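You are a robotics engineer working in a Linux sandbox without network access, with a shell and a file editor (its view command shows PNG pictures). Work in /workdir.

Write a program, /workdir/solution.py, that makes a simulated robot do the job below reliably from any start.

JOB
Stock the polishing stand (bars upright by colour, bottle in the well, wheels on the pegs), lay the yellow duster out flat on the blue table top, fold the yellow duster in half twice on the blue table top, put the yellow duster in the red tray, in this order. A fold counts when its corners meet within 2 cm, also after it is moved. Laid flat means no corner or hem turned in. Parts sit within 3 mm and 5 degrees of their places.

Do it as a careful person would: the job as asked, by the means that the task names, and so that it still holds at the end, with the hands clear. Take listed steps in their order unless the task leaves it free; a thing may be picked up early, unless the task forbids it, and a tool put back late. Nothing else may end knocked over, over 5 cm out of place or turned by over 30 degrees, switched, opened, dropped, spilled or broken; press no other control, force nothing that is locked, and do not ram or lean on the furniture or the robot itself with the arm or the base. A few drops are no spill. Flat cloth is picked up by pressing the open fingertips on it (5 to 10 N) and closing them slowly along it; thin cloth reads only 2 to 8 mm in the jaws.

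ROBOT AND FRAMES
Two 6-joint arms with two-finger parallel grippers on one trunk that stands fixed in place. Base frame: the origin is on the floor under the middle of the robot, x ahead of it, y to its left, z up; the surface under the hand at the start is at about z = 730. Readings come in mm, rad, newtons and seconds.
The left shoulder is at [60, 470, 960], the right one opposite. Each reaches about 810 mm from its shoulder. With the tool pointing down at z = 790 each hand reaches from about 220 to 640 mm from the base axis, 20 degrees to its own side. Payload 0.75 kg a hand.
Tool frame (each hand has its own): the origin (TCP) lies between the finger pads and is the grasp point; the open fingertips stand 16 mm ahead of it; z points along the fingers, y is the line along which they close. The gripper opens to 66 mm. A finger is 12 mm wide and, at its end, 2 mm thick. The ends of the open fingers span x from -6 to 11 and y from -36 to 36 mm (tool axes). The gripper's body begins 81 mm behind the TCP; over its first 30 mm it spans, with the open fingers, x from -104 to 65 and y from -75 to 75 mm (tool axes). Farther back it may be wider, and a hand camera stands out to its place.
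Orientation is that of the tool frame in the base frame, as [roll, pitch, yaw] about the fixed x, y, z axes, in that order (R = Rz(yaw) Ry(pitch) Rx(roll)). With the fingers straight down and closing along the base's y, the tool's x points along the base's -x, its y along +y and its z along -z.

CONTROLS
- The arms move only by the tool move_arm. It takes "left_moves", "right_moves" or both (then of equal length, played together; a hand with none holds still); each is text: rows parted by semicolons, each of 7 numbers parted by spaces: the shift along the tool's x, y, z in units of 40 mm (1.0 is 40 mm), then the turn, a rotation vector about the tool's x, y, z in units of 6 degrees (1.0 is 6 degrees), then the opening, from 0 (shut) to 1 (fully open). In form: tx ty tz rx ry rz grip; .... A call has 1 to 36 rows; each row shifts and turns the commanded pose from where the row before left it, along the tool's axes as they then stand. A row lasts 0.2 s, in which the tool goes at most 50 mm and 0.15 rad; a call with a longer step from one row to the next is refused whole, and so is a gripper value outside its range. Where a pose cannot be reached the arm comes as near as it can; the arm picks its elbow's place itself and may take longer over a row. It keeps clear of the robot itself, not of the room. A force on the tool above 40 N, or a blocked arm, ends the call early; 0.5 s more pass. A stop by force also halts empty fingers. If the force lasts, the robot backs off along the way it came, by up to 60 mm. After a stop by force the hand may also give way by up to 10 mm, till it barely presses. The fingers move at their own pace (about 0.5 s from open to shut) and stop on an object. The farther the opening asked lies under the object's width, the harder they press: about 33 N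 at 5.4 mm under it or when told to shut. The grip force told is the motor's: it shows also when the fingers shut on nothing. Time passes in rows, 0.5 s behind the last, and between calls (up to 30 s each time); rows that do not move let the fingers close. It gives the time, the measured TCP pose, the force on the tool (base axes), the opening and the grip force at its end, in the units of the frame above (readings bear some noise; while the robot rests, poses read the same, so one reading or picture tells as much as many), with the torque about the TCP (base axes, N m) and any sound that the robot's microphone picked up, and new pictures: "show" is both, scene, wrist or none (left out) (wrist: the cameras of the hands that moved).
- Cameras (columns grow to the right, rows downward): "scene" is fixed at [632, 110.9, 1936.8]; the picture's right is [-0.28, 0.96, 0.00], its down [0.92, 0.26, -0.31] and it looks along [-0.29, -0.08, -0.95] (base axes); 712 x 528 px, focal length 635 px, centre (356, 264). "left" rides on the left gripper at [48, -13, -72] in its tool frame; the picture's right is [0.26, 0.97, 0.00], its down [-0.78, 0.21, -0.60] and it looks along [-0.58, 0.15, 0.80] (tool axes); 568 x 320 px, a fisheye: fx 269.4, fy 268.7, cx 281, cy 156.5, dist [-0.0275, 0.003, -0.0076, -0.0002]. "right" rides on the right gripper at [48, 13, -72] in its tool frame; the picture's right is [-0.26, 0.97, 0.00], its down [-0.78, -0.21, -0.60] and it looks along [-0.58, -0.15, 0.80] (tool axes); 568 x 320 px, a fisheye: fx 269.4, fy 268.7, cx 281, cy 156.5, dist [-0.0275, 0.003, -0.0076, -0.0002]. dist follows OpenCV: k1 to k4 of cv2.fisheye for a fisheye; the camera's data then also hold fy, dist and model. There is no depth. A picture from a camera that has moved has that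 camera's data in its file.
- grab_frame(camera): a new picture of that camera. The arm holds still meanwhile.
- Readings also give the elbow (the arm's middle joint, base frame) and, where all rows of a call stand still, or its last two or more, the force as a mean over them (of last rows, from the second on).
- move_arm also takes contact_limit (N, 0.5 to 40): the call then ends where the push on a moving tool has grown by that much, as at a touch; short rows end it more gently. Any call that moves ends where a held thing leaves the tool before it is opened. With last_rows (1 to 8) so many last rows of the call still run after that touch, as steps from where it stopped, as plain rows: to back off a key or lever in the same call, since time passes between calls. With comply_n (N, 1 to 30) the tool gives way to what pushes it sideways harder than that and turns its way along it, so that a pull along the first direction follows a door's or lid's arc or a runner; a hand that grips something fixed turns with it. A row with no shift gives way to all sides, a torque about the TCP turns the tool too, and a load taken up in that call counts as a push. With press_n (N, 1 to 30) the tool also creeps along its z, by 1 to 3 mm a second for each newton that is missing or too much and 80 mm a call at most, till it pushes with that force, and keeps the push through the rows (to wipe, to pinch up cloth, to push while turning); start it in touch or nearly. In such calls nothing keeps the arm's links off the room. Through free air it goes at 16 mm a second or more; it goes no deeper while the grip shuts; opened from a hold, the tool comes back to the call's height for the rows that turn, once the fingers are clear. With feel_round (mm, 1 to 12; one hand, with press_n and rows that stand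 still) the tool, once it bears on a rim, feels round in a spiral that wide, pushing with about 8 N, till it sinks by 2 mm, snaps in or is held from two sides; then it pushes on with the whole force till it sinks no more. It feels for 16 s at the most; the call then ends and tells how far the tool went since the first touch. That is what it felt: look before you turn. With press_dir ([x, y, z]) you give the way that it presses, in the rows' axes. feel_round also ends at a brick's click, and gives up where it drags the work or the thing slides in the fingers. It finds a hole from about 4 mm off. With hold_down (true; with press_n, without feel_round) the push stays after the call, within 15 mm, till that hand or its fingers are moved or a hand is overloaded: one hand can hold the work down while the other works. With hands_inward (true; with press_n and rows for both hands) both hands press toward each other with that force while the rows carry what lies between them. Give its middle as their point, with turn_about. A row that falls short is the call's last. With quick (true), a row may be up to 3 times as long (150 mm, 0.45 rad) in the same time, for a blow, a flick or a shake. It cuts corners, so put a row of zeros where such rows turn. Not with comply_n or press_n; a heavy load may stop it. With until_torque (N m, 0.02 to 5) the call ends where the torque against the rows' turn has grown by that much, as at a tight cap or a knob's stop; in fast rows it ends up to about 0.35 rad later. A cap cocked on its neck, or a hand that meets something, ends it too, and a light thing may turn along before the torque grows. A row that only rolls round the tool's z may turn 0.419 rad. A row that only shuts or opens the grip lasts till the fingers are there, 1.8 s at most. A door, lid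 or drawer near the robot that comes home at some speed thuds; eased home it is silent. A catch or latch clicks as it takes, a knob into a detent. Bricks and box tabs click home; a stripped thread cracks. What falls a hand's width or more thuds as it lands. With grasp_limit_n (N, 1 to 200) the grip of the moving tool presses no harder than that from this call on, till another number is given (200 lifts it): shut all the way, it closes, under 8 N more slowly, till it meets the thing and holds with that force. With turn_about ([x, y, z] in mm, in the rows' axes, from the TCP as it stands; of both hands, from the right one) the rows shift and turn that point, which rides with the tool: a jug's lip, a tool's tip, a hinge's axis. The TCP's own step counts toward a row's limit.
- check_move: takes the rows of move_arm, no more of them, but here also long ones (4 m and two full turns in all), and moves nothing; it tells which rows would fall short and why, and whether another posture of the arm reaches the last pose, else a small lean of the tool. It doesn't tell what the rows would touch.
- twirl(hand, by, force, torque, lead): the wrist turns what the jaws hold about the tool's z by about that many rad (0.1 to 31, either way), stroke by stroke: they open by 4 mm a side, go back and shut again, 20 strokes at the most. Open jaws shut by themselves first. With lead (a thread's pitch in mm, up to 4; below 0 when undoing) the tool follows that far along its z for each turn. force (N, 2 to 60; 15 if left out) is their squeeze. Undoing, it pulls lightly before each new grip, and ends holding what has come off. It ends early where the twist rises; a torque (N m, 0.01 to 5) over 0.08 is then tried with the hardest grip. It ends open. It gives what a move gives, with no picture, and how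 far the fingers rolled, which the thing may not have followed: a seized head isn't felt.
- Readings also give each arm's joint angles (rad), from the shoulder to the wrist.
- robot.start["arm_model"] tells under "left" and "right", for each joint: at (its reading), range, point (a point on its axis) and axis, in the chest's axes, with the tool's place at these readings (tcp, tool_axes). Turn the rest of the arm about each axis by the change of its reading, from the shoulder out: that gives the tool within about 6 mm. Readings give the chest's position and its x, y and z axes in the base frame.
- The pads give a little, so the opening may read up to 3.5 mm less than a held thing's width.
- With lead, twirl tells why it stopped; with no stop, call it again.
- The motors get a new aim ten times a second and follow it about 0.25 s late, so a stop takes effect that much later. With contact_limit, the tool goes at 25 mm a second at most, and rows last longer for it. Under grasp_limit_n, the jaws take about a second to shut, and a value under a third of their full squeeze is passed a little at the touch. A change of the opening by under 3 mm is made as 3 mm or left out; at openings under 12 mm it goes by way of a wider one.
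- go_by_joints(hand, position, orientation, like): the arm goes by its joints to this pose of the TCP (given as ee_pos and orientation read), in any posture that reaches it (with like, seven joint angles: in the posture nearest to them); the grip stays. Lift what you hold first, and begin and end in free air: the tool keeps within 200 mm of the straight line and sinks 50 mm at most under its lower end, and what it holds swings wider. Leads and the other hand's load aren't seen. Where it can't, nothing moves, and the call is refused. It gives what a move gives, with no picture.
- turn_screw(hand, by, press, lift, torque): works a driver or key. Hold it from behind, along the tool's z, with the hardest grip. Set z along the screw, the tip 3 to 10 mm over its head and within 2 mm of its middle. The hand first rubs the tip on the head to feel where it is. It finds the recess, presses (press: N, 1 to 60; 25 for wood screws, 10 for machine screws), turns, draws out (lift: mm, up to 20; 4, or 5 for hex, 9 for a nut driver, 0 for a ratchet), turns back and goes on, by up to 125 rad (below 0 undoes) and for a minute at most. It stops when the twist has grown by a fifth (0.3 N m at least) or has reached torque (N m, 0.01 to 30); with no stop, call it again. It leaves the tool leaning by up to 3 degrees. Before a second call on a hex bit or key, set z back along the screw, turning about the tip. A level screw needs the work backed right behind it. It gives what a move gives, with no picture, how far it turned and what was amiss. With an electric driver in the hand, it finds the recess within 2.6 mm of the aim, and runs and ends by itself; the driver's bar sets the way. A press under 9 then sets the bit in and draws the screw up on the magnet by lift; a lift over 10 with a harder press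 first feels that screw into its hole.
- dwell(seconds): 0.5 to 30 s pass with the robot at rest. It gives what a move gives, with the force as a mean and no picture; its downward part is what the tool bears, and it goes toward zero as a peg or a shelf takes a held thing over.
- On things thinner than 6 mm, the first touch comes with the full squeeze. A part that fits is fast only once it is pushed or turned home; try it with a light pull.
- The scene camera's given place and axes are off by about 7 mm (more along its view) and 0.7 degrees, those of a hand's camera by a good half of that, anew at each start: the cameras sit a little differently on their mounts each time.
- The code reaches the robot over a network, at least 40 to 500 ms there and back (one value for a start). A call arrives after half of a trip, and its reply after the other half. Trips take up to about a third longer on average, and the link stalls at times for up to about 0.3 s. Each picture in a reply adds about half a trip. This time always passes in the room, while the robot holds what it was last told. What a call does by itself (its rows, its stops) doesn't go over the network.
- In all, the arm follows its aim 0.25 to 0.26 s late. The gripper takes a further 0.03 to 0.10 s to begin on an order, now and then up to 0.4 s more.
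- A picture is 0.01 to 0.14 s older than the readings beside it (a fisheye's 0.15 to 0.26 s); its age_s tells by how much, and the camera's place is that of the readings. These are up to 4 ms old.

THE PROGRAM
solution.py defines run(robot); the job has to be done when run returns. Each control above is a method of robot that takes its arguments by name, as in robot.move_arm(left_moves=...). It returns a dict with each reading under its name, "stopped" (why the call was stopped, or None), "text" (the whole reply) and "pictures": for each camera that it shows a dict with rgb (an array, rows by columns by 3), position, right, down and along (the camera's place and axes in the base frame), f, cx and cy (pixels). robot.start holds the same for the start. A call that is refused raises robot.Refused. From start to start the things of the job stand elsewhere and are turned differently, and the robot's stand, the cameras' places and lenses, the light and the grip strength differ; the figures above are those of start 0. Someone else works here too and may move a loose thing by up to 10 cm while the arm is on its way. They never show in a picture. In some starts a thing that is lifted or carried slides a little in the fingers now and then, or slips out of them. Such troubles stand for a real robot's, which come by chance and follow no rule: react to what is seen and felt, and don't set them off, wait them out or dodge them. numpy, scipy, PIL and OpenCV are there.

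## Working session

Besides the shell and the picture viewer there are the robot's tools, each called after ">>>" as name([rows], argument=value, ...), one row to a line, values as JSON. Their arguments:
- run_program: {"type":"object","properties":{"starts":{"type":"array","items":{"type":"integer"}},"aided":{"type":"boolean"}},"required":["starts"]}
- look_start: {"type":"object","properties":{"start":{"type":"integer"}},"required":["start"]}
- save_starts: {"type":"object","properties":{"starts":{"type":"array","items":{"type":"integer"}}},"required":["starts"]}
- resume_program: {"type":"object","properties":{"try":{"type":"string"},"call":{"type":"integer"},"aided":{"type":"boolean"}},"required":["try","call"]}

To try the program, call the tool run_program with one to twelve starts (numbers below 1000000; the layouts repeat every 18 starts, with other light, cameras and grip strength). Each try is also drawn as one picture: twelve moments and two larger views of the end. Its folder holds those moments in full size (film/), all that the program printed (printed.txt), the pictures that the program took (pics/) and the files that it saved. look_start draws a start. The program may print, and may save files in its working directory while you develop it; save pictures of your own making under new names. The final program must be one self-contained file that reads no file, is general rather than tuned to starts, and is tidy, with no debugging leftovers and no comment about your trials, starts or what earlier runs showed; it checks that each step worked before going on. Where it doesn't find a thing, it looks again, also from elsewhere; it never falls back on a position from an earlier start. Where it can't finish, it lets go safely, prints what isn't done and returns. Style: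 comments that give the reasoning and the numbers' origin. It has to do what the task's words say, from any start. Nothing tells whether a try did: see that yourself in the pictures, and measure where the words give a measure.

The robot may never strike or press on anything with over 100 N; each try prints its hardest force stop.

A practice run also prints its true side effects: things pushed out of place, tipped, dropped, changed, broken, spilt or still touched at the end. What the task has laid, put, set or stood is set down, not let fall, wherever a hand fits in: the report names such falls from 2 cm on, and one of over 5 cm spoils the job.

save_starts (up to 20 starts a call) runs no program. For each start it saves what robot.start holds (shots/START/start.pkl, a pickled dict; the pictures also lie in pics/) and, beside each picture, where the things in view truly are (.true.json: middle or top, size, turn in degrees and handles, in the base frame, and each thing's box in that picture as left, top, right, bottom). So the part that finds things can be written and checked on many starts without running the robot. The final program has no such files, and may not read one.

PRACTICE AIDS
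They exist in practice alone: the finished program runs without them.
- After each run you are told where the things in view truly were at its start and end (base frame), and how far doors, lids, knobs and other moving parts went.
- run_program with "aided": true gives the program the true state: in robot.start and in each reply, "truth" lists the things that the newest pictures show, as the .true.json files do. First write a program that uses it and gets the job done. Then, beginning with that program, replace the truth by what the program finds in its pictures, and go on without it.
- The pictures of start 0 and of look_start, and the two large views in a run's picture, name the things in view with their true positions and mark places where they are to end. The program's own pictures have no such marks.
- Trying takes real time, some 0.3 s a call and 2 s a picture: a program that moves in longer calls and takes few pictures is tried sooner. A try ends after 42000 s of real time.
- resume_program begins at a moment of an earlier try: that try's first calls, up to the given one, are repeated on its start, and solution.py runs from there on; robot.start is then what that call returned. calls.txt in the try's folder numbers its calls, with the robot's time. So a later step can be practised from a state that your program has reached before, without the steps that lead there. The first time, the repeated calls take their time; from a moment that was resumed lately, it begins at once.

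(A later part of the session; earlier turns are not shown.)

```bash
cd /workdir && cp -r src src_old9 && python3 - <<'EOF'
import re
def sub(f,a,b,n=1):
    s=open(f).read(); assert s.count(a)>=1,(f,a); open(f,'w').write(s.replace(a,b) if n==0 else s.replace(a,b,n))
# memory
sub('src/20_vision.py','''        self.blurred = {}
''','''        self.blur, self.blurred = None, None
''')
sub('src/20_vision.py','''        if blur not in self.blurred:
            self.blurred[blur] = cv2.GaussianBlur(self.rgb, (0, 0), blur)
        where = [pixels[..., 1], pixels[..., 0]]
        return np.stack([map_coordinates(self.blurred[blur][..., k], where, order=1, mode="nearest")
                         for k in range(3)], -1)
''','''        if blur != self.blur:
            self.blur, self.blurred = blur, cv2.GaussianBlur(self.rgb, (0, 0), blur)
        where = [pixels[..., 1], pixels[..., 0]]
        return np.stack([map_coordinates(self.blurred[..., k], where, order=1, mode="nearest") for k in range(3)], -1)
''')
sub('src/30_world.py','''                self.adjust(max(0.6, reach / 4))


def note(*words):
    pass


cloth_truth = checkpoint = spy_corner = note''','''                self.adjust(max(0.6, reach / 4))
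        self.sightings = []             # their pictures take much memory
note = cloth_truth = checkpoint = spy_corner = lambda *words: None  # dbg''')
# hands
sub('src/60_hands.py','''        gap, room = min(columns.clearance(pose(body)) for pose in path), min(arm.room(pose) for pose in path)
        if gap < 8 or room < 0: note("CARRY TIGHT", arm.name, gap, room)
''','''        gap, room = min(columns.clearance(pose(body)) for pose in path), min(arm.room(pose) for pose in path)  # dbg
        if gap < 8 or room < 0: note("CARRY TIGHT", arm.name, gap, room)  # dbg
''')
sub('src/60_hands.py','''        gap = min(hands_gaps([a], [b]).min() for a, b in zip(*paths.values()))
        if gap < 10: note("HANDS TIGHT", gap)
''','''        gap = min(hands_gaps([a], [b]).min() for a, b in zip(*paths.values()))  # dbg
        if gap < 10: note("HANDS TIGHT", gap)  # dbg
''')
sub('src/60_hands.py','''            if options: cloth_truth(self, "sheet")
''','')
sub('src/60_hands.py','''    def pinch_both(self, left, right, span=SPAN):
        """Pinch at both poses, the nearer one first, since the other arm reaches over it. Returns their distance."""
        facing = angle_of(left(PINCH) - right(PINCH))
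        self.rolls = {"left": heading_of(left) - facing - np.pi, "right": heading_of(right) - facing}
        for arm, pose in sorted(zip(self.arms, (left, right)), key=lambda pair: pair[1].p[0]):
            self.pinch(arm, pose, span)
        return norm(tips(self.left) - tips(self.right))
''','''    def pinch_both(self, left, right, span=SPAN, together=False):
        """Pinch at both poses, the nearer one first, since the other arm reaches over it. Returns their distance.

        Closing `together`, both hands press before either draws the duster out of shape.
        """
        facing = angle_of(left(PINCH) - right(PINCH))
        self.rolls = {"left": heading_of(left) - facing - np.pi, "right": heading_of(right) - facing}
        for arm, pose in sorted(zip(self.arms, (left, right)), key=lambda pair: pair[1].p[0]):
            if together:
                self.touch(arm, pose, span, PRESS)
            else:
                self.pinch(arm, pose, span)
        if together:
            widths = closing(span, 5)
            self.hold_still({arm: widths for arm in self.arms}, len(widths), grasp_limit_n=200)
            note("pinched both", self.left.width, self.right.width)
            self.check_hold(*self.arms)
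        return norm(tips(self.left) - tips(self.right))
''')
sub('src/60_hands.py','''    def pinch(self, arm, pose, span=SPAN, shift=(0.0, 0.0)):
        """Press the open fingertips on the table at a pose and close them, going by `shift` meanwhile."""
        self.touch(arm, pose, span, PRESS)
        widths = np.r_[np.linspace(span, 13, int(span / 6) - 1)[1:], 0, 0]       # the jaws take no small steps under 12 mm
        self.stroke(arm, [arm.pose.moved(np.r_[shift, 0] * (1 - width / span)) for width in widths], widths, PRESS)
''','''    def pinch(self, arm, pose, span=SPAN):
        """Press the open fingertips on the table at a pose and close them."""
        self.touch(arm, pose, span, PRESS)
        widths = closing(span, 6)
        self.stroke(arm, [arm.pose] * len(widths), widths, PRESS)
''')
sub('src/60_hands.py','''def angle_of(way):''','''def closing(span, step):
    """Openings, one for each row, that shut the jaws slowly. They take no small steps under 12 mm."""
    return np.r_[np.linspace(span, 13, int(span / step) - 1)[1:], 0, 0]


def angle_of(way):''')
s=open('src/60_hands.py').read()
a=s.index('def laying(run, length):'); b=s.index('def flinging(')
open('src/60_hands.py','w').write(s[:a]+s[b:])
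# cloth
sub('src/55_cloth.py','''        return [Hem(corners[k - 1] + trims[k - 1] * ways[k], corners[k] - trims[k] * ways[k], 1, True) for k in range(4)]
''','''        return [Hem(corners[k - 1] + trims[k - 1] * ways[k], corners[k] - trims[k] * ways[k], 1, True,
                    1 - 0.6 * (trims[k - 1] > 0) - 0.6 * (trims[k] > 0)) for k in range(4)]
''')
sub('src/55_cloth.py','''def sides_of(corners):''','''    def folded(self, length):
        """Whether the outline is a neat rectangle, half the duster's side by `length`. A fold's bend takes up to 5 mm,
        and layers that miss each other by 2 cm add 1 cm or more."""
        size = np.sort(self.frame()[2])
        excess = size - (SIDE / 2, length)
        return -11 < excess.min() and excess.max() < 10 and self.area > 0.93 * size.prod() and self.shortfalls().max() < 18


def sides_of(corners):''')
sub('src/55_cloth.py','''                and self.shortfalls().max() < blunt)


    def folded''','''                and self.shortfalls().max() < blunt)

    def folded''')
# duster
f='src/70_duster.py'
sub(f,'''        cloth_truth(self, "laid")
        self.let_go(*self.arms)''','''        self.let_go(*self.arms)''')
sub(f,'''            spy_corner(self, corner - short * out)
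''','')
sub(f,'''    def trail(self, cloth, deeper):
        """Hang the duster from one of its tips, which untangles it, and lay it out from there."""
''','''    def trail(self, cloth, deeper, repeats):
        """Hang the duster from one of its tips, which untangles it, and lay it out from there."""
''')
sub(f,'''                  for corner in sorted(cloth.corners(), key=lambda corner: -corner.chance)]
''','''                  for corner in sorted(cloth.corners(), key=lambda corner: -corner.chance)]
        skip = max(0, repeats - 1) % 3          # taken by the same tip again, it falls the same way
        places = places[skip:] + places[:skip]
''')
s=open(f).read()
a=s.index('    def next_move(self, cloth, done):')
s=s[:a]+'''    def likely_hems(self, cloth, last, sheet):
        """The hems worth pinching after the lay `last`, the most promising first."""
        opened = cloth.area > OPEN_SHARE * SIDE ** 2
        # Where that lay should have left a true hem, it may look less like one.
        trust = {"O": 0.6, "F": 0.6, "W": 0.2}.get(last, 0.0)
        # If the duster has come out short, the hem that was held is the one that lies turned in.
        suspect = opened and last in ("W", "L") and not (sheet and cloth.frame()[2][0] > SIDE - 8)

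        def merit(hem):
            place = -1 if suspect and hem.inward[0] > 0.7 else hem.inward @ (self.true_hem * (not suspect, 1))
            return 2 * place + 4 * hem.chance + 3 * hem.whole + min(hem.length, SIDE - 10) / 12 - max(hem.doubt, 2.5)

        # On an open duster any long hem is a better bet than to begin anew.
        hems = [hem for hem in (cloth.sides() if sheet else cloth.hems()) if opened and hem.length > LONG_GRIP
                or hem.chance + trust * (hem.inward @ self.true_hem > 0.5) > 0.58]
        return sorted(hems, key=merit, reverse=True)

    def next_move(self, cloth, done):
        """A letter for the move that the duster needs next, and that move. `done` has the letters so far:
        Trail, Walk along a part of a hem, Lay by a whole hem, Forward, Over, Iron, Rotate, and ! where one failed."""
        failures, share = done[-6:].count("!"), cloth.area / SIDE ** 2
        lays = "".join(letter for letter in done.split("T")[-1] if letter in "WLFO")
        opened, turned, deeper = share > OPEN_SHARE, lays.endswith(("O", "F")), 3.0 * (failures % 3)
        anew = "T", lambda: self.trail(cloth, 2 * deeper, done[len(done.rstrip("T!")):].count("T"))
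        # A duster that lies double passes for a smaller one, and a lay by its corners only clamps the layers.
        doubled = lays.endswith("LL") and not opened
        if not (done or opened) or doubled or len(lays) + failures >= (14 if opened or turned else 7 if share > 0.6 else 4):
            return anew
        sheet = share > 0.85 and cloth.square()
        if (sheet or turned) and not done.endswith("I"):
            corners = [corner for corner, short in zip(cloth.quad(), cloth.shortfalls())
                       if BLUNT <= short < 45 and (sheet or corner[0] < cloth.middle[0])]
            if corners:
                return "I", lambda: self.iron(cloth, corners)
        # A corner that ironing hasn't opened is turned under. If a fling doesn't free it, it has to come on top.
        since = done.replace("O", "T").split("T")[-1]
        over = sheet and since.count("LI") + since.count("WI") > 1
        hems = self.likely_hems(cloth, lays[-1:], sheet)
        for hem in hems:
            for away, exact in itertools.product((False, True), (True, False) if hem.whole else (False,)):
                if away and not (hem.whole or opened and hem.length > LONG_GRIP + 2 * HEM_END):
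                    continue
                grip = self.hem_grip(cloth, hem, exact, deeper, away)
                if grip and (away or over):
                    return "F" if away else "O", lambda: self.lay_forward(hem, grip, away)
                if grip:
                    return "L" if hem.whole else "W", lambda: self.lay_back(hem, grip)
                if hem.whole and not exact and hem.inward[0] > 0.8 and not done.endswith("R") and self.facing(cloth, hem):
                    return "R", lambda: self.slide(cloth, *self.facing(cloth, hem))
        for hem in hems if "R" not in done[-2:] else ():
            if self.facing(cloth, hem):
                return "R", lambda: self.slide(cloth, *self.facing(cloth, hem))
        return anew

    def spread(self):
        """Lay the duster out flat. Returns its outline.

        Trailed, it shows a corner with a stretch of its hems. Held there and at a point of one hem, it hangs
        with that corner's other hem free, and so that shows whole when it is laid. By that it is laid out.
        """
        done = ""
        while self.moves_left > 0:
            self.moves_left -= 1
            try:
                cloth = self.duster()
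                cloth_truth(self, "SPREAD?")
                note("RECT", cloth.frame()[2], cloth.shortfalls(), cloth.area ** .5, [(round(float(k.doubt), 1), round(float(k.chance), 1)) for k in cloth.corners() if k.doubt < 4.5], [(round(h.length), h.whole) for h in cloth.hems()])
                self.done = done  # dbg
                checkpoint(self)
                # A corner that has been ironed open stands up a little, and so looks shorter.
                if cloth.flat(BLUNT + 4 * done.endswith("I")):
                    note("FLAT")
                    return cloth
                letter, move = self.next_move(cloth, done)
                done += letter
                note("DOING", done)
                move()
            except Lost:
                done += "!"
                note("LOST", done, [l.split(", in ")[1] for l in traceback.format_exc().split("\\n") if ", in " in l][1:])
            self.release()
        raise Failed("the duster could not be laid out flat")
'''
open(f,'w').write(s)
sub(f,'''LONG_GRIP = 185.0
''','''LONG_GRIP = 185.0                       # hands farther apart than this lean little, and hold most of a hem
OPEN_SHARE = 0.72                       # a duster that covers more of its area can't be lying double
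''')
sub(f,'''into the duster

    @property''','''into the duster
    moves_left = 90                     # it takes about ten to spread it, but luck varies widely

    @property''')
# stock
f='src/50_stock.py'
s=open(f).read()
a=s.index('    def stock(self):')
s=s[:a]+'''    def empty_seats(self):
        return [seat for seat in self.seats() if all(norm(part.pose.p - seat.pose.p) > 10 for part in self.seated)]

    def check_stand(self):
        """Forget the seated parts that no close picture shows at their places."""
        missing = self.seated
        for yaw, lean in ((0, 0), (50, 10), (-45, 0), (25, 30), (80, 25), (10, -20)):
            pose = self.viewpoint(self.right, self.stand.p, yaw * DEG, lean * DEG, 170)
            if missing and pose:
                self.fly(self.right, pose, opening=FULL_OPEN)
                view = self.look(self.right)
                missing = [part for part in missing if not tracked(view, part)]
        note("STAND MISSING", [part.colour for part in missing])
        self.seated = [part for part in self.seated if part not in missing]

    def stock(self):
        """Fill the empty seats, and make sure that all parts sit in the end."""
        for _ in range(3):
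            for seat in self.empty_seats():
                self.fill(seat)
            self.check_stand()
            self.park()
            if not self.empty_seats():
                return
        raise Failed("not all parts sit in the stand")
'''
open(f,'w').write(s)
EOF
cat > src/80_fold.py <<'EOF'
# ---------------------------------------------------------------- folding, and the tray

HALF = SIDE / 2
SPINE_SPAN = 46.0                       # a pinch this wide bends the duster sharply where the first fold is to be
OUTSIDE = 7.0                           # a finger that is to catch an edge sets down so far from it, for the camera's error


class Folder(Spreader):

    def fold_across(self, cloth):
        """The first fold. Both hands lift the duster by its middle line, so that the halves hang down evenly
        and no corner is bent in the jaws. Then they draw it forward onto the table, with the hems trailing."""
        middle, ahead, _ = cloth.frame()
        corners = cloth.quad()
        right, left = (corners[np.argsort(side * corners @ left_of(ahead))[:2]].mean(0) for side in (1, -1))
        across = unit(left - right)
        centre, width = cloth.chord((left + right) / 2, across, 24)
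        pair = self.best_pair(*(self.pinch_options(arm, centre + side * (width / 2 - 8) * across, across, (0,), SPINE_SPAN)
                                for arm, side in zip(self.arms, (1, -1))))
        if not pair:
            self.slide(cloth, -angle_of(ahead), self.bed - (5, 8))
            raise Lost
        # A little tension, and the slack that the duster lay with, keep the fold straight between the hands.
        apart = self.pinch_both(*pair[1:], SPINE_SPAN, together=True) + 4 + np.clip(0.7 * (SIDE - width), 0, 6)
        hang, end = HALF - SPINE_SPAN / 2 + 3, np.array([PLATFORM_X + 278, self.bed[1] - 5])
        # The hems touch down at once and are swept 60 mm along the table, so that they can't turn under.
        # Then the hands come down on the arc on which a chain that drags on the table is just taut.
        start = end - (hang + 60) * X
        lay = [(hang + 48, hang + 2), (hang, 0.86 * hang), (0.72 * hang, 0.72 * hang), (0.45 * hang, 0.56 * hang),
               (0.2 * hang, 0.32 * hang), (3, 22), (0, 9)]
        self.carry_both([at(middle, 0.6 * hang), at(middle, hang + 25), at(start, hang + 25)], apart, 15)
        self.carry_both([at(end - step * X, height) for step, height in lay], apart, 14)
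        self.let_go(*self.arms)

    def straddle(self, arm, edge, inward, span, thickness):
        """Take all the layers at an edge: one finger pins them, while the other comes from outside and
        pushes them up into a ridge. A pinch from above would get the top layer only."""
        level = self.pinch_pose(arm, edge + (span / 2 - OUTSIDE) * inward, left_of(inward), span=span)
        if level is None:
            raise Lost
        # The inner finger stands on the pressed layers, and the outer one has to graze the table all the same.
        pin = at(edge + (span - OUTSIDE) * inward, thickness)
        pose = self.pinning(pin, level.R, -inward, span, thickness)
        self.touch(arm, pose, span, PRESS)
        pin, widths = pin + arm.pose.p - pose.p, closing(span, 5)
        self.stroke(arm, [self.pinning(pin, level.R, -inward, max(width, 6), thickness) for width in widths], widths, PRESS)
        note("pinched", arm.name, pin - (0, 0, 730), tips(arm) - pin, arm.width)
        self.check_hold(arm)

    def fold_along(self, cloth):
        """The second fold: the left hand brings the strip's left end onto its right end."""
        arm, (middle, ahead, size) = self.left, cloth.frame()
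        end, out = cloth.end(left_of(ahead), size[0], middle, 90)
        self.straddle(arm, cloth.nearest(end), -out, 60, 2.4)
        # The distance to the free end tells how much of the strip's length is in the jaws.
        end, way = self.duster().end(-out, size[0], middle, 90)
        start, heading = tips(arm)[:2], heading_of(arm.pose)
        tab = SIDE - (end - start) @ way
        note("tab", tab)
        # Some 90 mm are free between the jaws and the fold. On a higher arc the resting half would be dragged.
        run = -(SIDE - 2 * tab) * out
        self.carry(arm, [at(start + part * run, height) for part, height in ((0.06, 29), (0.25, 78), (0.45, 98), (0.6, 93))], heading, 13)
        # It may have slid all the same, so the rest of the way goes by a new look at its end.
        end, way = self.duster().end(-out, size[0], middle, 60)
        start, turn = tips(arm)[:2], wrap(angle_of(way) - angle_of(-out))
        run = end - (tab + 2) * way - start
        note("end", end, turn / DEG, run)
        self.carry(arm, [at(start + part * run, height) for part, height in ((0.45, 67), (0.88, 36), (1, 16))], heading + turn, 13)
        # The rear finger stays, and the front one makes room for the end to unroll.
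        parts = np.linspace(0.25, 1, 4)
        self.play({arm: [arm.pose.moved(part * np.r_[20 * way, 6]) for part in parts]}, {arm: np.maximum(13, 40 * parts)})
        self.go(arm, hovering(arm.pose, FLIGHT), speed=15)
        # That end stays curled from the jaws: stroke it out, at its middle and near the loose corners.
        self.release()
        packet = self.duster()
        cloth_truth(self, "= curled")
        end, way = packet.end(way, size[0], packet.frame()[0], 60)
        for aside, back in ((25, 85), (-45, 75)):
            self.unroll(end + aside * left_of(way) - back * way, way, 15, 4 * LAYER)

    def into_tray(self, cloth):
        """Take the packet by the edge of its last fold, and lay it in the tray with that edge in front."""
        arm, (middle, ahead, size) = self.left, cloth.frame()
        edge, out = cloth.end(left_of(ahead), size[0], middle, 60)
        self.straddle(arm, cloth.nearest(edge), -out, 52, 4.0)
        self.find_tray(self.look())
        way, start = self.tray.R[:2, 1], tips(arm)[:2]
        end, heading = self.tray.p[:2] + 44 * way, heading_of(arm.pose) + angle_of(way) - angle_of(out)
        # Hung up, the layers would shift on each other. So the packet is drawn over the rim.
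        self.carry(arm, [at(start + 5 * out, 50), at(end - 130 * way, 70), at(end - 50 * way, 60), at(end - 10 * way, 35), at(end, 20)],
                   heading, 12)
        # The ridge in the jaws has shifted them too. That goes back if one finger pins them while the other lets it down.
        self.press(arm, PRESS, 10)
        pin, level, widths = tips(arm) - np.r_[arm.width / 2 * way, 0], arm.pose.R, np.linspace(13, 43, 8)
        self.stroke(arm, [self.pinning(pin, level, way, width, 0.0) for width in widths], widths, PRESS)
        self.go(arm, hovering(arm.pose, FLIGHT), speed=15)

    def in_tray(self, cloth):
        return np.abs(self.tray.inv()(np.c_[cloth.outline, np.zeros(len(cloth.outline))])[:, :2]).max() < TRAY_HALF

    def fold_and_stow(self, cloth):
        """Take the flat duster through both folds and into the tray. False if it has to be spread anew."""
        # Each step with the height at which the outline then lies, and the test that it has to pass.
        steps = [(self.fold_across, 2 * LAYER, lambda cloth: cloth.folded(SIDE)),
                 (self.fold_along, 3 * LAYER, lambda cloth: cloth.folded(HALF)),
                 (self.into_tray, 3 * LAYER + TRAY_FLOOR, lambda cloth: cloth.folded(HALF) and self.in_tray(cloth))]
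        as_before = lambda cloth: cloth.flat(BLUNT + 4)
        for step, height, worked in steps:
            for _ in range(4):
                try:
                    step(cloth)
                except Lost:
                    note("LOST", step.__name__, [l.split(", in ")[1] for l in traceback.format_exc().split("\n") if ", in " in l][1:])
                    pass
                self.release()
                cloth = self.duster(height)
                report(self, step.__name__, cloth, worked(cloth))  # dbg
                if worked(cloth) or not as_before(cloth):
                    break
            if not worked(cloth):
                return False
            as_before = worked
        return True
EOF
cat > src/90_job.py <<'EOF'
# ---------------------------------------------------------------- the job

def see_to_stand(world):
    """Stock the stand. Returns what isn't done."""
    try:
        world.stock()
    except Failed as reason:
        world.park()
        return [str(reason)]
    return []


def see_to_duster(world):
    """Spread, fold and stow the duster, anew if a fold comes out untidy. Returns what isn't done."""
    try:
        while not world.fold_and_stow(world.spread()):
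            pass
    except (Failed, Lost):
        return ["the duster is not folded twice and in the tray"]
    return []


def run(robot):
    world = Folder(robot)
    try:
        world.calibrate()
        if not any(world.find_tray(world.look()) for _ in range(3)):
            raise Failed("the tray was not found")
        see_to_stand(world)
        # The duster has been swung about beside the stand, so that is checked once more in the end.
        undone = see_to_duster(world) + see_to_stand(world)
    except (Failed, robot.Refused) as reason:
        undone = ["the job: %s" % reason]
    for words in undone:
        print("Not done:", words)
EOF
cat > build.py <<'EOF'
import sys,glob,re
parts=sorted(glob.glob('/workdir/src/*.py'))
txt='\n\n'.join(open(p).read().strip('\n')+'\n' for p in parts)
open('/workdir/dev/lib.py','w').write(txt)
if len(sys.argv)>1:
    txt+='\n\n'+open('/workdir/dev/debug.py').read()+'\n\n'+open(sys.argv[1]).read()
else:
    txt='\n'.join(l for l in txt.split('\n') if not (l.endswith('# dbg') or re.match(r'\s*(note|cloth_truth|checkpoint|spy_corner)\(',l)))
    compile(txt,'solution','exec')
open('/workdir/solution.py','w').write(txt)
EOF
python3 - <<'EOF'
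s=open('/workdir/dev/debug.py').read()
s=s.replace("    note(tag, 'CLOTH', c.astype(int).tolist(), 'sides', np.round(norm(c - np.roll(c, -1, 0))).astype(int).tolist(),","    note(tag, 'CLOTH', c.astype(int).tolist(),")
s+='''def report(w, tag, cloth, ok=None):
    t = true(w, 'yellow duster'); m, ahead, size = cloth.frame()
    words = [np.round(size), 'short %d' % cloth.shortfalls().max(), 'fill %.3f' % (cloth.area / size.prod()), round(angle_of(ahead) / DEG), ok]
    if t:
        t = t[0]; c = np.array(t['own_corners']) - (0, 0, 730)
        local = np.c_[(c[:, :2] - m) @ np.array([ahead, left_of(ahead)]).T, c[:, 2]]
        gaps = [(round(norm(c[i] - c[j])), round(norm((c[i] - c[j])[:2]))) for i in range(4) for j in range(i) if norm(c[i] - c[j]) < 120]
        words = [np.round(local).astype(int).tolist(), 'top', round(t['top_z'] - 730), 'GAP', gaps if len(gaps) < 3 else np.max(gaps, 0)] + words
    note('=', tag, *words); checkpoint(w)
    if ok is not None and PEEK:
        for side in (1, -1) if size.max() > 200 else (-1,):
            spy_corner(w, m - (size[0] / 2 - 15) * ahead + side * (size[1] / 2 - 15) * left_of(ahead))
        w.park()
PEEK = False
'''
open('/workdir/dev/debug.py','w').write(s)
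s=open('/workdir/dev/exp.py').read()
a=s.index('def report(w, tag):'); b=s.index('def near_pair')
open('/workdir/dev/exp.py','w').write(s[:a]+s[b:])
EOF
cat > dev/main_g.py <<'EOF'
import resource
PEEK = True
def run(robot):
    path = resumed(robot)
    w = restore(Folder, robot, path) if path else Folder(Spy(robot))
    try:
        if not path:
            w.calibrate(); w.find_tray(w.look()); note('STOCKED', see_to_stand(w)); checkpoint(w)
        note('bed', w.bed, 'RSS', resource.getrusage(0).ru_maxrss // 1024)
        w.moves_left = 22
        note('DUSTER', see_to_duster(w))
        note('STAND', see_to_stand(w), 'RSS', resource.getrusage(0).ru_maxrss // 1024)
    except Exception:
        note(traceback.format_exc())
EOF
python3 build.py && wc solution.py && ./b.sh main_g && cd dev && python3 t31.py 089_start30:222,256,294,354,378 089_start28:274,293,348,367,398,462 089_start26:246,298,314,362,381,409,428,447 089_start19:226,255,283 2>&1 | cut -c1-150
```

```text
  2429  16213 127409 solution.py
== start30 222 TTW -> L 1.3s 0.83 282/-82/d0.5/c0.9 285W/-83/d3.8/c0.5 286/179/d0.5/c0.9 297/79/d2.0/c0.1
== start30 256 TTWL!W! -> F 0.7s 0.80 257/-79/d0.4/c0.9 269/-174/d0.4/c0.9 269W/-172/d0.7/c0.6 293/84/d0.7/c0.4
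== start30 294 TTWL!W!FW -> L 1.0s 0.82 286/-85/d0.4/c0.8 284W/-87/d1.4/c0.4 268/176/d0.4/c0.8 269W/179/d0.7/c0.5
== start30 354 TTWL!W!FWTTTTT -> T 0.0s 0.36 258/179/d1.9/c0.5 143/99/d1.9/c0.5
== start30 378 TTWL!W!FWTTTTTTT -> T 0.6s 0.34 238/172/d1.7/c0.6 92/87/d1.7/c0.6
== start28 274 TWL!TTW -> L 1.0s 0.84 234/2/d1.8/c0.3 284/-84/d1.3/c0.5 283W/-87/d1.8/c0.3 264/-178/d1.0/c0.6
== start28 293 TWL!TTWW -> F 0.9s 0.84 286W/179/d1.8/c0.5 238/87/d1.8/c0.4 278/5/d1.7/c0.4 274W/3/d2.9/c0.2
== start28 348 TWL!TTWWTTTW -> W 0.8s 0.84 260/68/d3.9/c0.2 185/-3/d3.9/c0.2 194/2/d1.0/c0.6 276/-92/d1.0/c0.6
== start28 367 TWL!TTWWTTTWW -> I 0.1s 0.87 241/-89/d2.6/c0.3 87/-176/d2.6/c0.3 189/162/d4.0/c0.0 202/88/d4.0/c0.0
== start28 398 TWL!TTWWTTTWWI -> F 0.8s 0.86 224/-91/d0.9/c0.9 280/166/d0.9/c0.9 206/96/d1.0/c0.7 267/2/d1.0/c0.7
== start28 462 TWL!TTWWTTTWWIW!TTW -> F 0.9s 0.81 104/-94/d1.0/c0.7 269/169/d1.0/c0.7 260/87/d2.6/c0.3 100/3/d2.6/c0.3
== start26 246 TTW -> F 1.0s 0.75 108/-170/d0.9/c0.9 282/88/d0.9/c0.9 180/-97/d0.8/c0.8 132/166/d0.8/c0.8
== start26 298 TTWF!IL -> I 0.0s 0.93 276/-79/d0.8/c0.9 274W/-82/d2.7/c0.6 295/-176/d0.8/c0.9 296W/-174/d0.9/c0.7
== start26 314 TTWF!ILI -> F 5.1s 0.93 291/-79/d0.8/c0.9 291W/-81/d1.3/c0.6 295/-176/d0.8/c0.9 295W/-174/d1.0/c0.7
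== start26 362 TTWF!ILIFW!T -> F 0.9s 0.78 293/94/d0.6/c0.7 292W/92/d0.9/c0.6 166/-4/d0.6/c0.7 241/-174/d0.9/c0.7
== start26 381 TTWF!ILIFW!TW -> F 1.0s 0.65 271W/91/d1.9/c0.5 126/3/d1.9/c0.2 159/174/d0.8/c0.8 274/88/d0.8/c0.8
== start26 409 TTWF!ILIFW!TWFI -> L 0.2s 0.94 291/-176/d0.7/c0.6 289W/-179/d1.0/c0.4 264/-87/d1.0/c0.4 263W/-90/d1.0/c0.2
== start26 428 TTWF!ILIFW!TWFIL -> F 2.7s 0.95 297W/-177/d0.7/c0.7 285/-82/d0.7/c0.9 291W/-84/d3.1/c0.6 297/-179/d0.7/c0.9
== start26 447 TTWF!ILIFW!TWFILL -> W 7.9s 0.90 264/-86/d0.5/c0.9 268W/-86/d1.6/c0.5 298/177/d0.5/c0.9 298W/178/d0.7/c0.7
== start19 226 TWI -> L 1.2s 0.98 285W/93/d1.6/c0.6 245/3/d1.6/c0.4 261/-80/d0.9/c0.9 297/-177/d0.9/c0.9
== start19 255 TWILI -> O 0.2s 0.99 280W/-1/d1.8/c0.3 248/-91/d1.8/c0.3 261/-176/d0.8/c0.9 296/86/d0.8/c0.9
== start19 283 TWILILI -> O 0.2s 0.98 287/1/d1.7/c0.6 287W/0/d1.8/c0.3 250/-93/d1.7/c0.6 263/-178/d0.6/c0.9
```

```bash
cd /workdir && python3 dev/pin.py 089 | grep -E 'w0.0|w1\.[0-6]' | cut -c1-200; python3 dev/pin.py 045 | grep -E 'w0.0' | cut -c1-200; grep -A3 -E '^\[2(2[6-9]|3[0-3]) .*pressed' runs/089_start30/out.txt | cut -c1-170
```

```text
384 o0.67 L | r (300,171) z8.0 c3@11 h82 l36 w3.0 | l (566,173) z3.6 c0@20 h2 l6 w1.2 run265 ap258 
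226 o0.96 L | l (294,-109) z2.2 c0@24 h-96 l12 w4.2 | r (551,-85) z4.2 c1@19 h-6 l18 w1.6 run200 ap254 
246 o0.74 F | r (302,53) z1.3 c1@26 h0 l6 w1.8 | l (555,50) z4.4 c0@15 h-9 l24 w0.0 LOST lay_forward,take_hem,pinch_both
333 o0.59 W | l (321,217) z2.1 c2@22 h-74 l6 w3.2 | r (371,7) z2.4 c1@27 h105 l6 w0.0 LOST lay_back,take_hem,pinch_both
467 o0.28 T | l (497,255) z6.4 c1@22 h-25 l0 w0.0 LOST trail,pinch,check_hold
255 o0.62 W | l (340,149) z3.2 c0@33 h-72 l6 w7.4 | r (396,-52) z1.4 c3@20 h107 l6 w1.6 run265 ap201 
398 o0.85 W | l (282,159) z1.7 c1@11 h-87 l0 w2.3 | r (301,-72) z0.3 c2@20 h92 l0 w1.6 run265 ap228 LOST lay_back,fling,carry_both
222 o0.81 L | r (297,129) z4.0 c1@6 h86 l18 w2.9 | l (554,147) z3.0 c2@21 h-173 l24 w0.0 LOST lay_back,take_hem,pinch_both
239 o0.81 W | r (286,145) z4.6 c1@12 h97 l24 w3.0 | l (533,161) z1.8 c2@25 h-172 l12 w0.0 LOST lay_back,take_hem,pinch_both
245 o0.30 T | l (535,108) z-0.6 c1@17 h-144 l12 w1.1 LOST trail,lay_trail,carry
330 o0.54 W | r (352,131) z4.4 c3@28 h85 l30 w1.6 | l (360,288) z0.3 c0@27 h-94 l6 w3.4 run265 ap146 
223 o0.75 L | r (279,158) z7.2 c0@21 h91 l30 w1.9 | l (537,162) z1.2 c3@20 h1 l0 w0.0 LOST lay_back,take_hem,pinch_both
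228 o0.37 T | l (387,16) z2.3 c0@61 h-102 l0 w0.0 LOST trail,pinch,check_hold
302 o0.40 T | l (395,104) z1.5 c2@71 h169 l0 w0.0 LOST trail,pinch,check_hold
[226 464s 793w] pressed right [297.8 129.6 734. ] [2.4 4.  4. ] [ -3.5 -10.1   7.3] heading 86.19 lean 18.00
[227 471s 816w] pinched right [3.7 6.7 4. ] [-1.5 -5.  10. ] 2.90
[231 484s 856w] pressed left [554.4 147.9 733. ] [ 2.7 -2.4  2.9] [-9.3  7.8  9.4] heading -173.81 lean 24.00
[232 486s 864w] pinched left [ 2.5 -8.4  2.6] [-7.   4.3  9.6] 0.00
[232 486s 864w] LOST TTWL! ['<lambda>', 'lay_back', 'take_hem', 'pinch_both', 'pinch', 'check_hold']
[239 509s 917w] SPREAD? CLOTH [[309, 23, 4], [280, 156, 10], [554, 176, 1], [562, -98, 31]] sides [136, 275, 276, 282] top 31.00 open 0.81
```

```bash
cd /workdir && wc -l src/* && cat b.sh
```

```text
   103 src/00_head.py
   218 src/10_arm.py
   219 src/20_vision.py
   296 src/30_world.py
   216 src/40_parts.py
    78 src/45_room.py
   357 src/50_stock.py
   226 src/55_cloth.py
   253 src/60_hands.py
   326 src/70_duster.py
   123 src/80_fold.py
    35 src/90_job.py
  2450 total
#!/bin/sh
cat dev/exp.py dev/folds.py dev/$1.py > /tmp/main.py && python3 build.py /tmp/main.py
```

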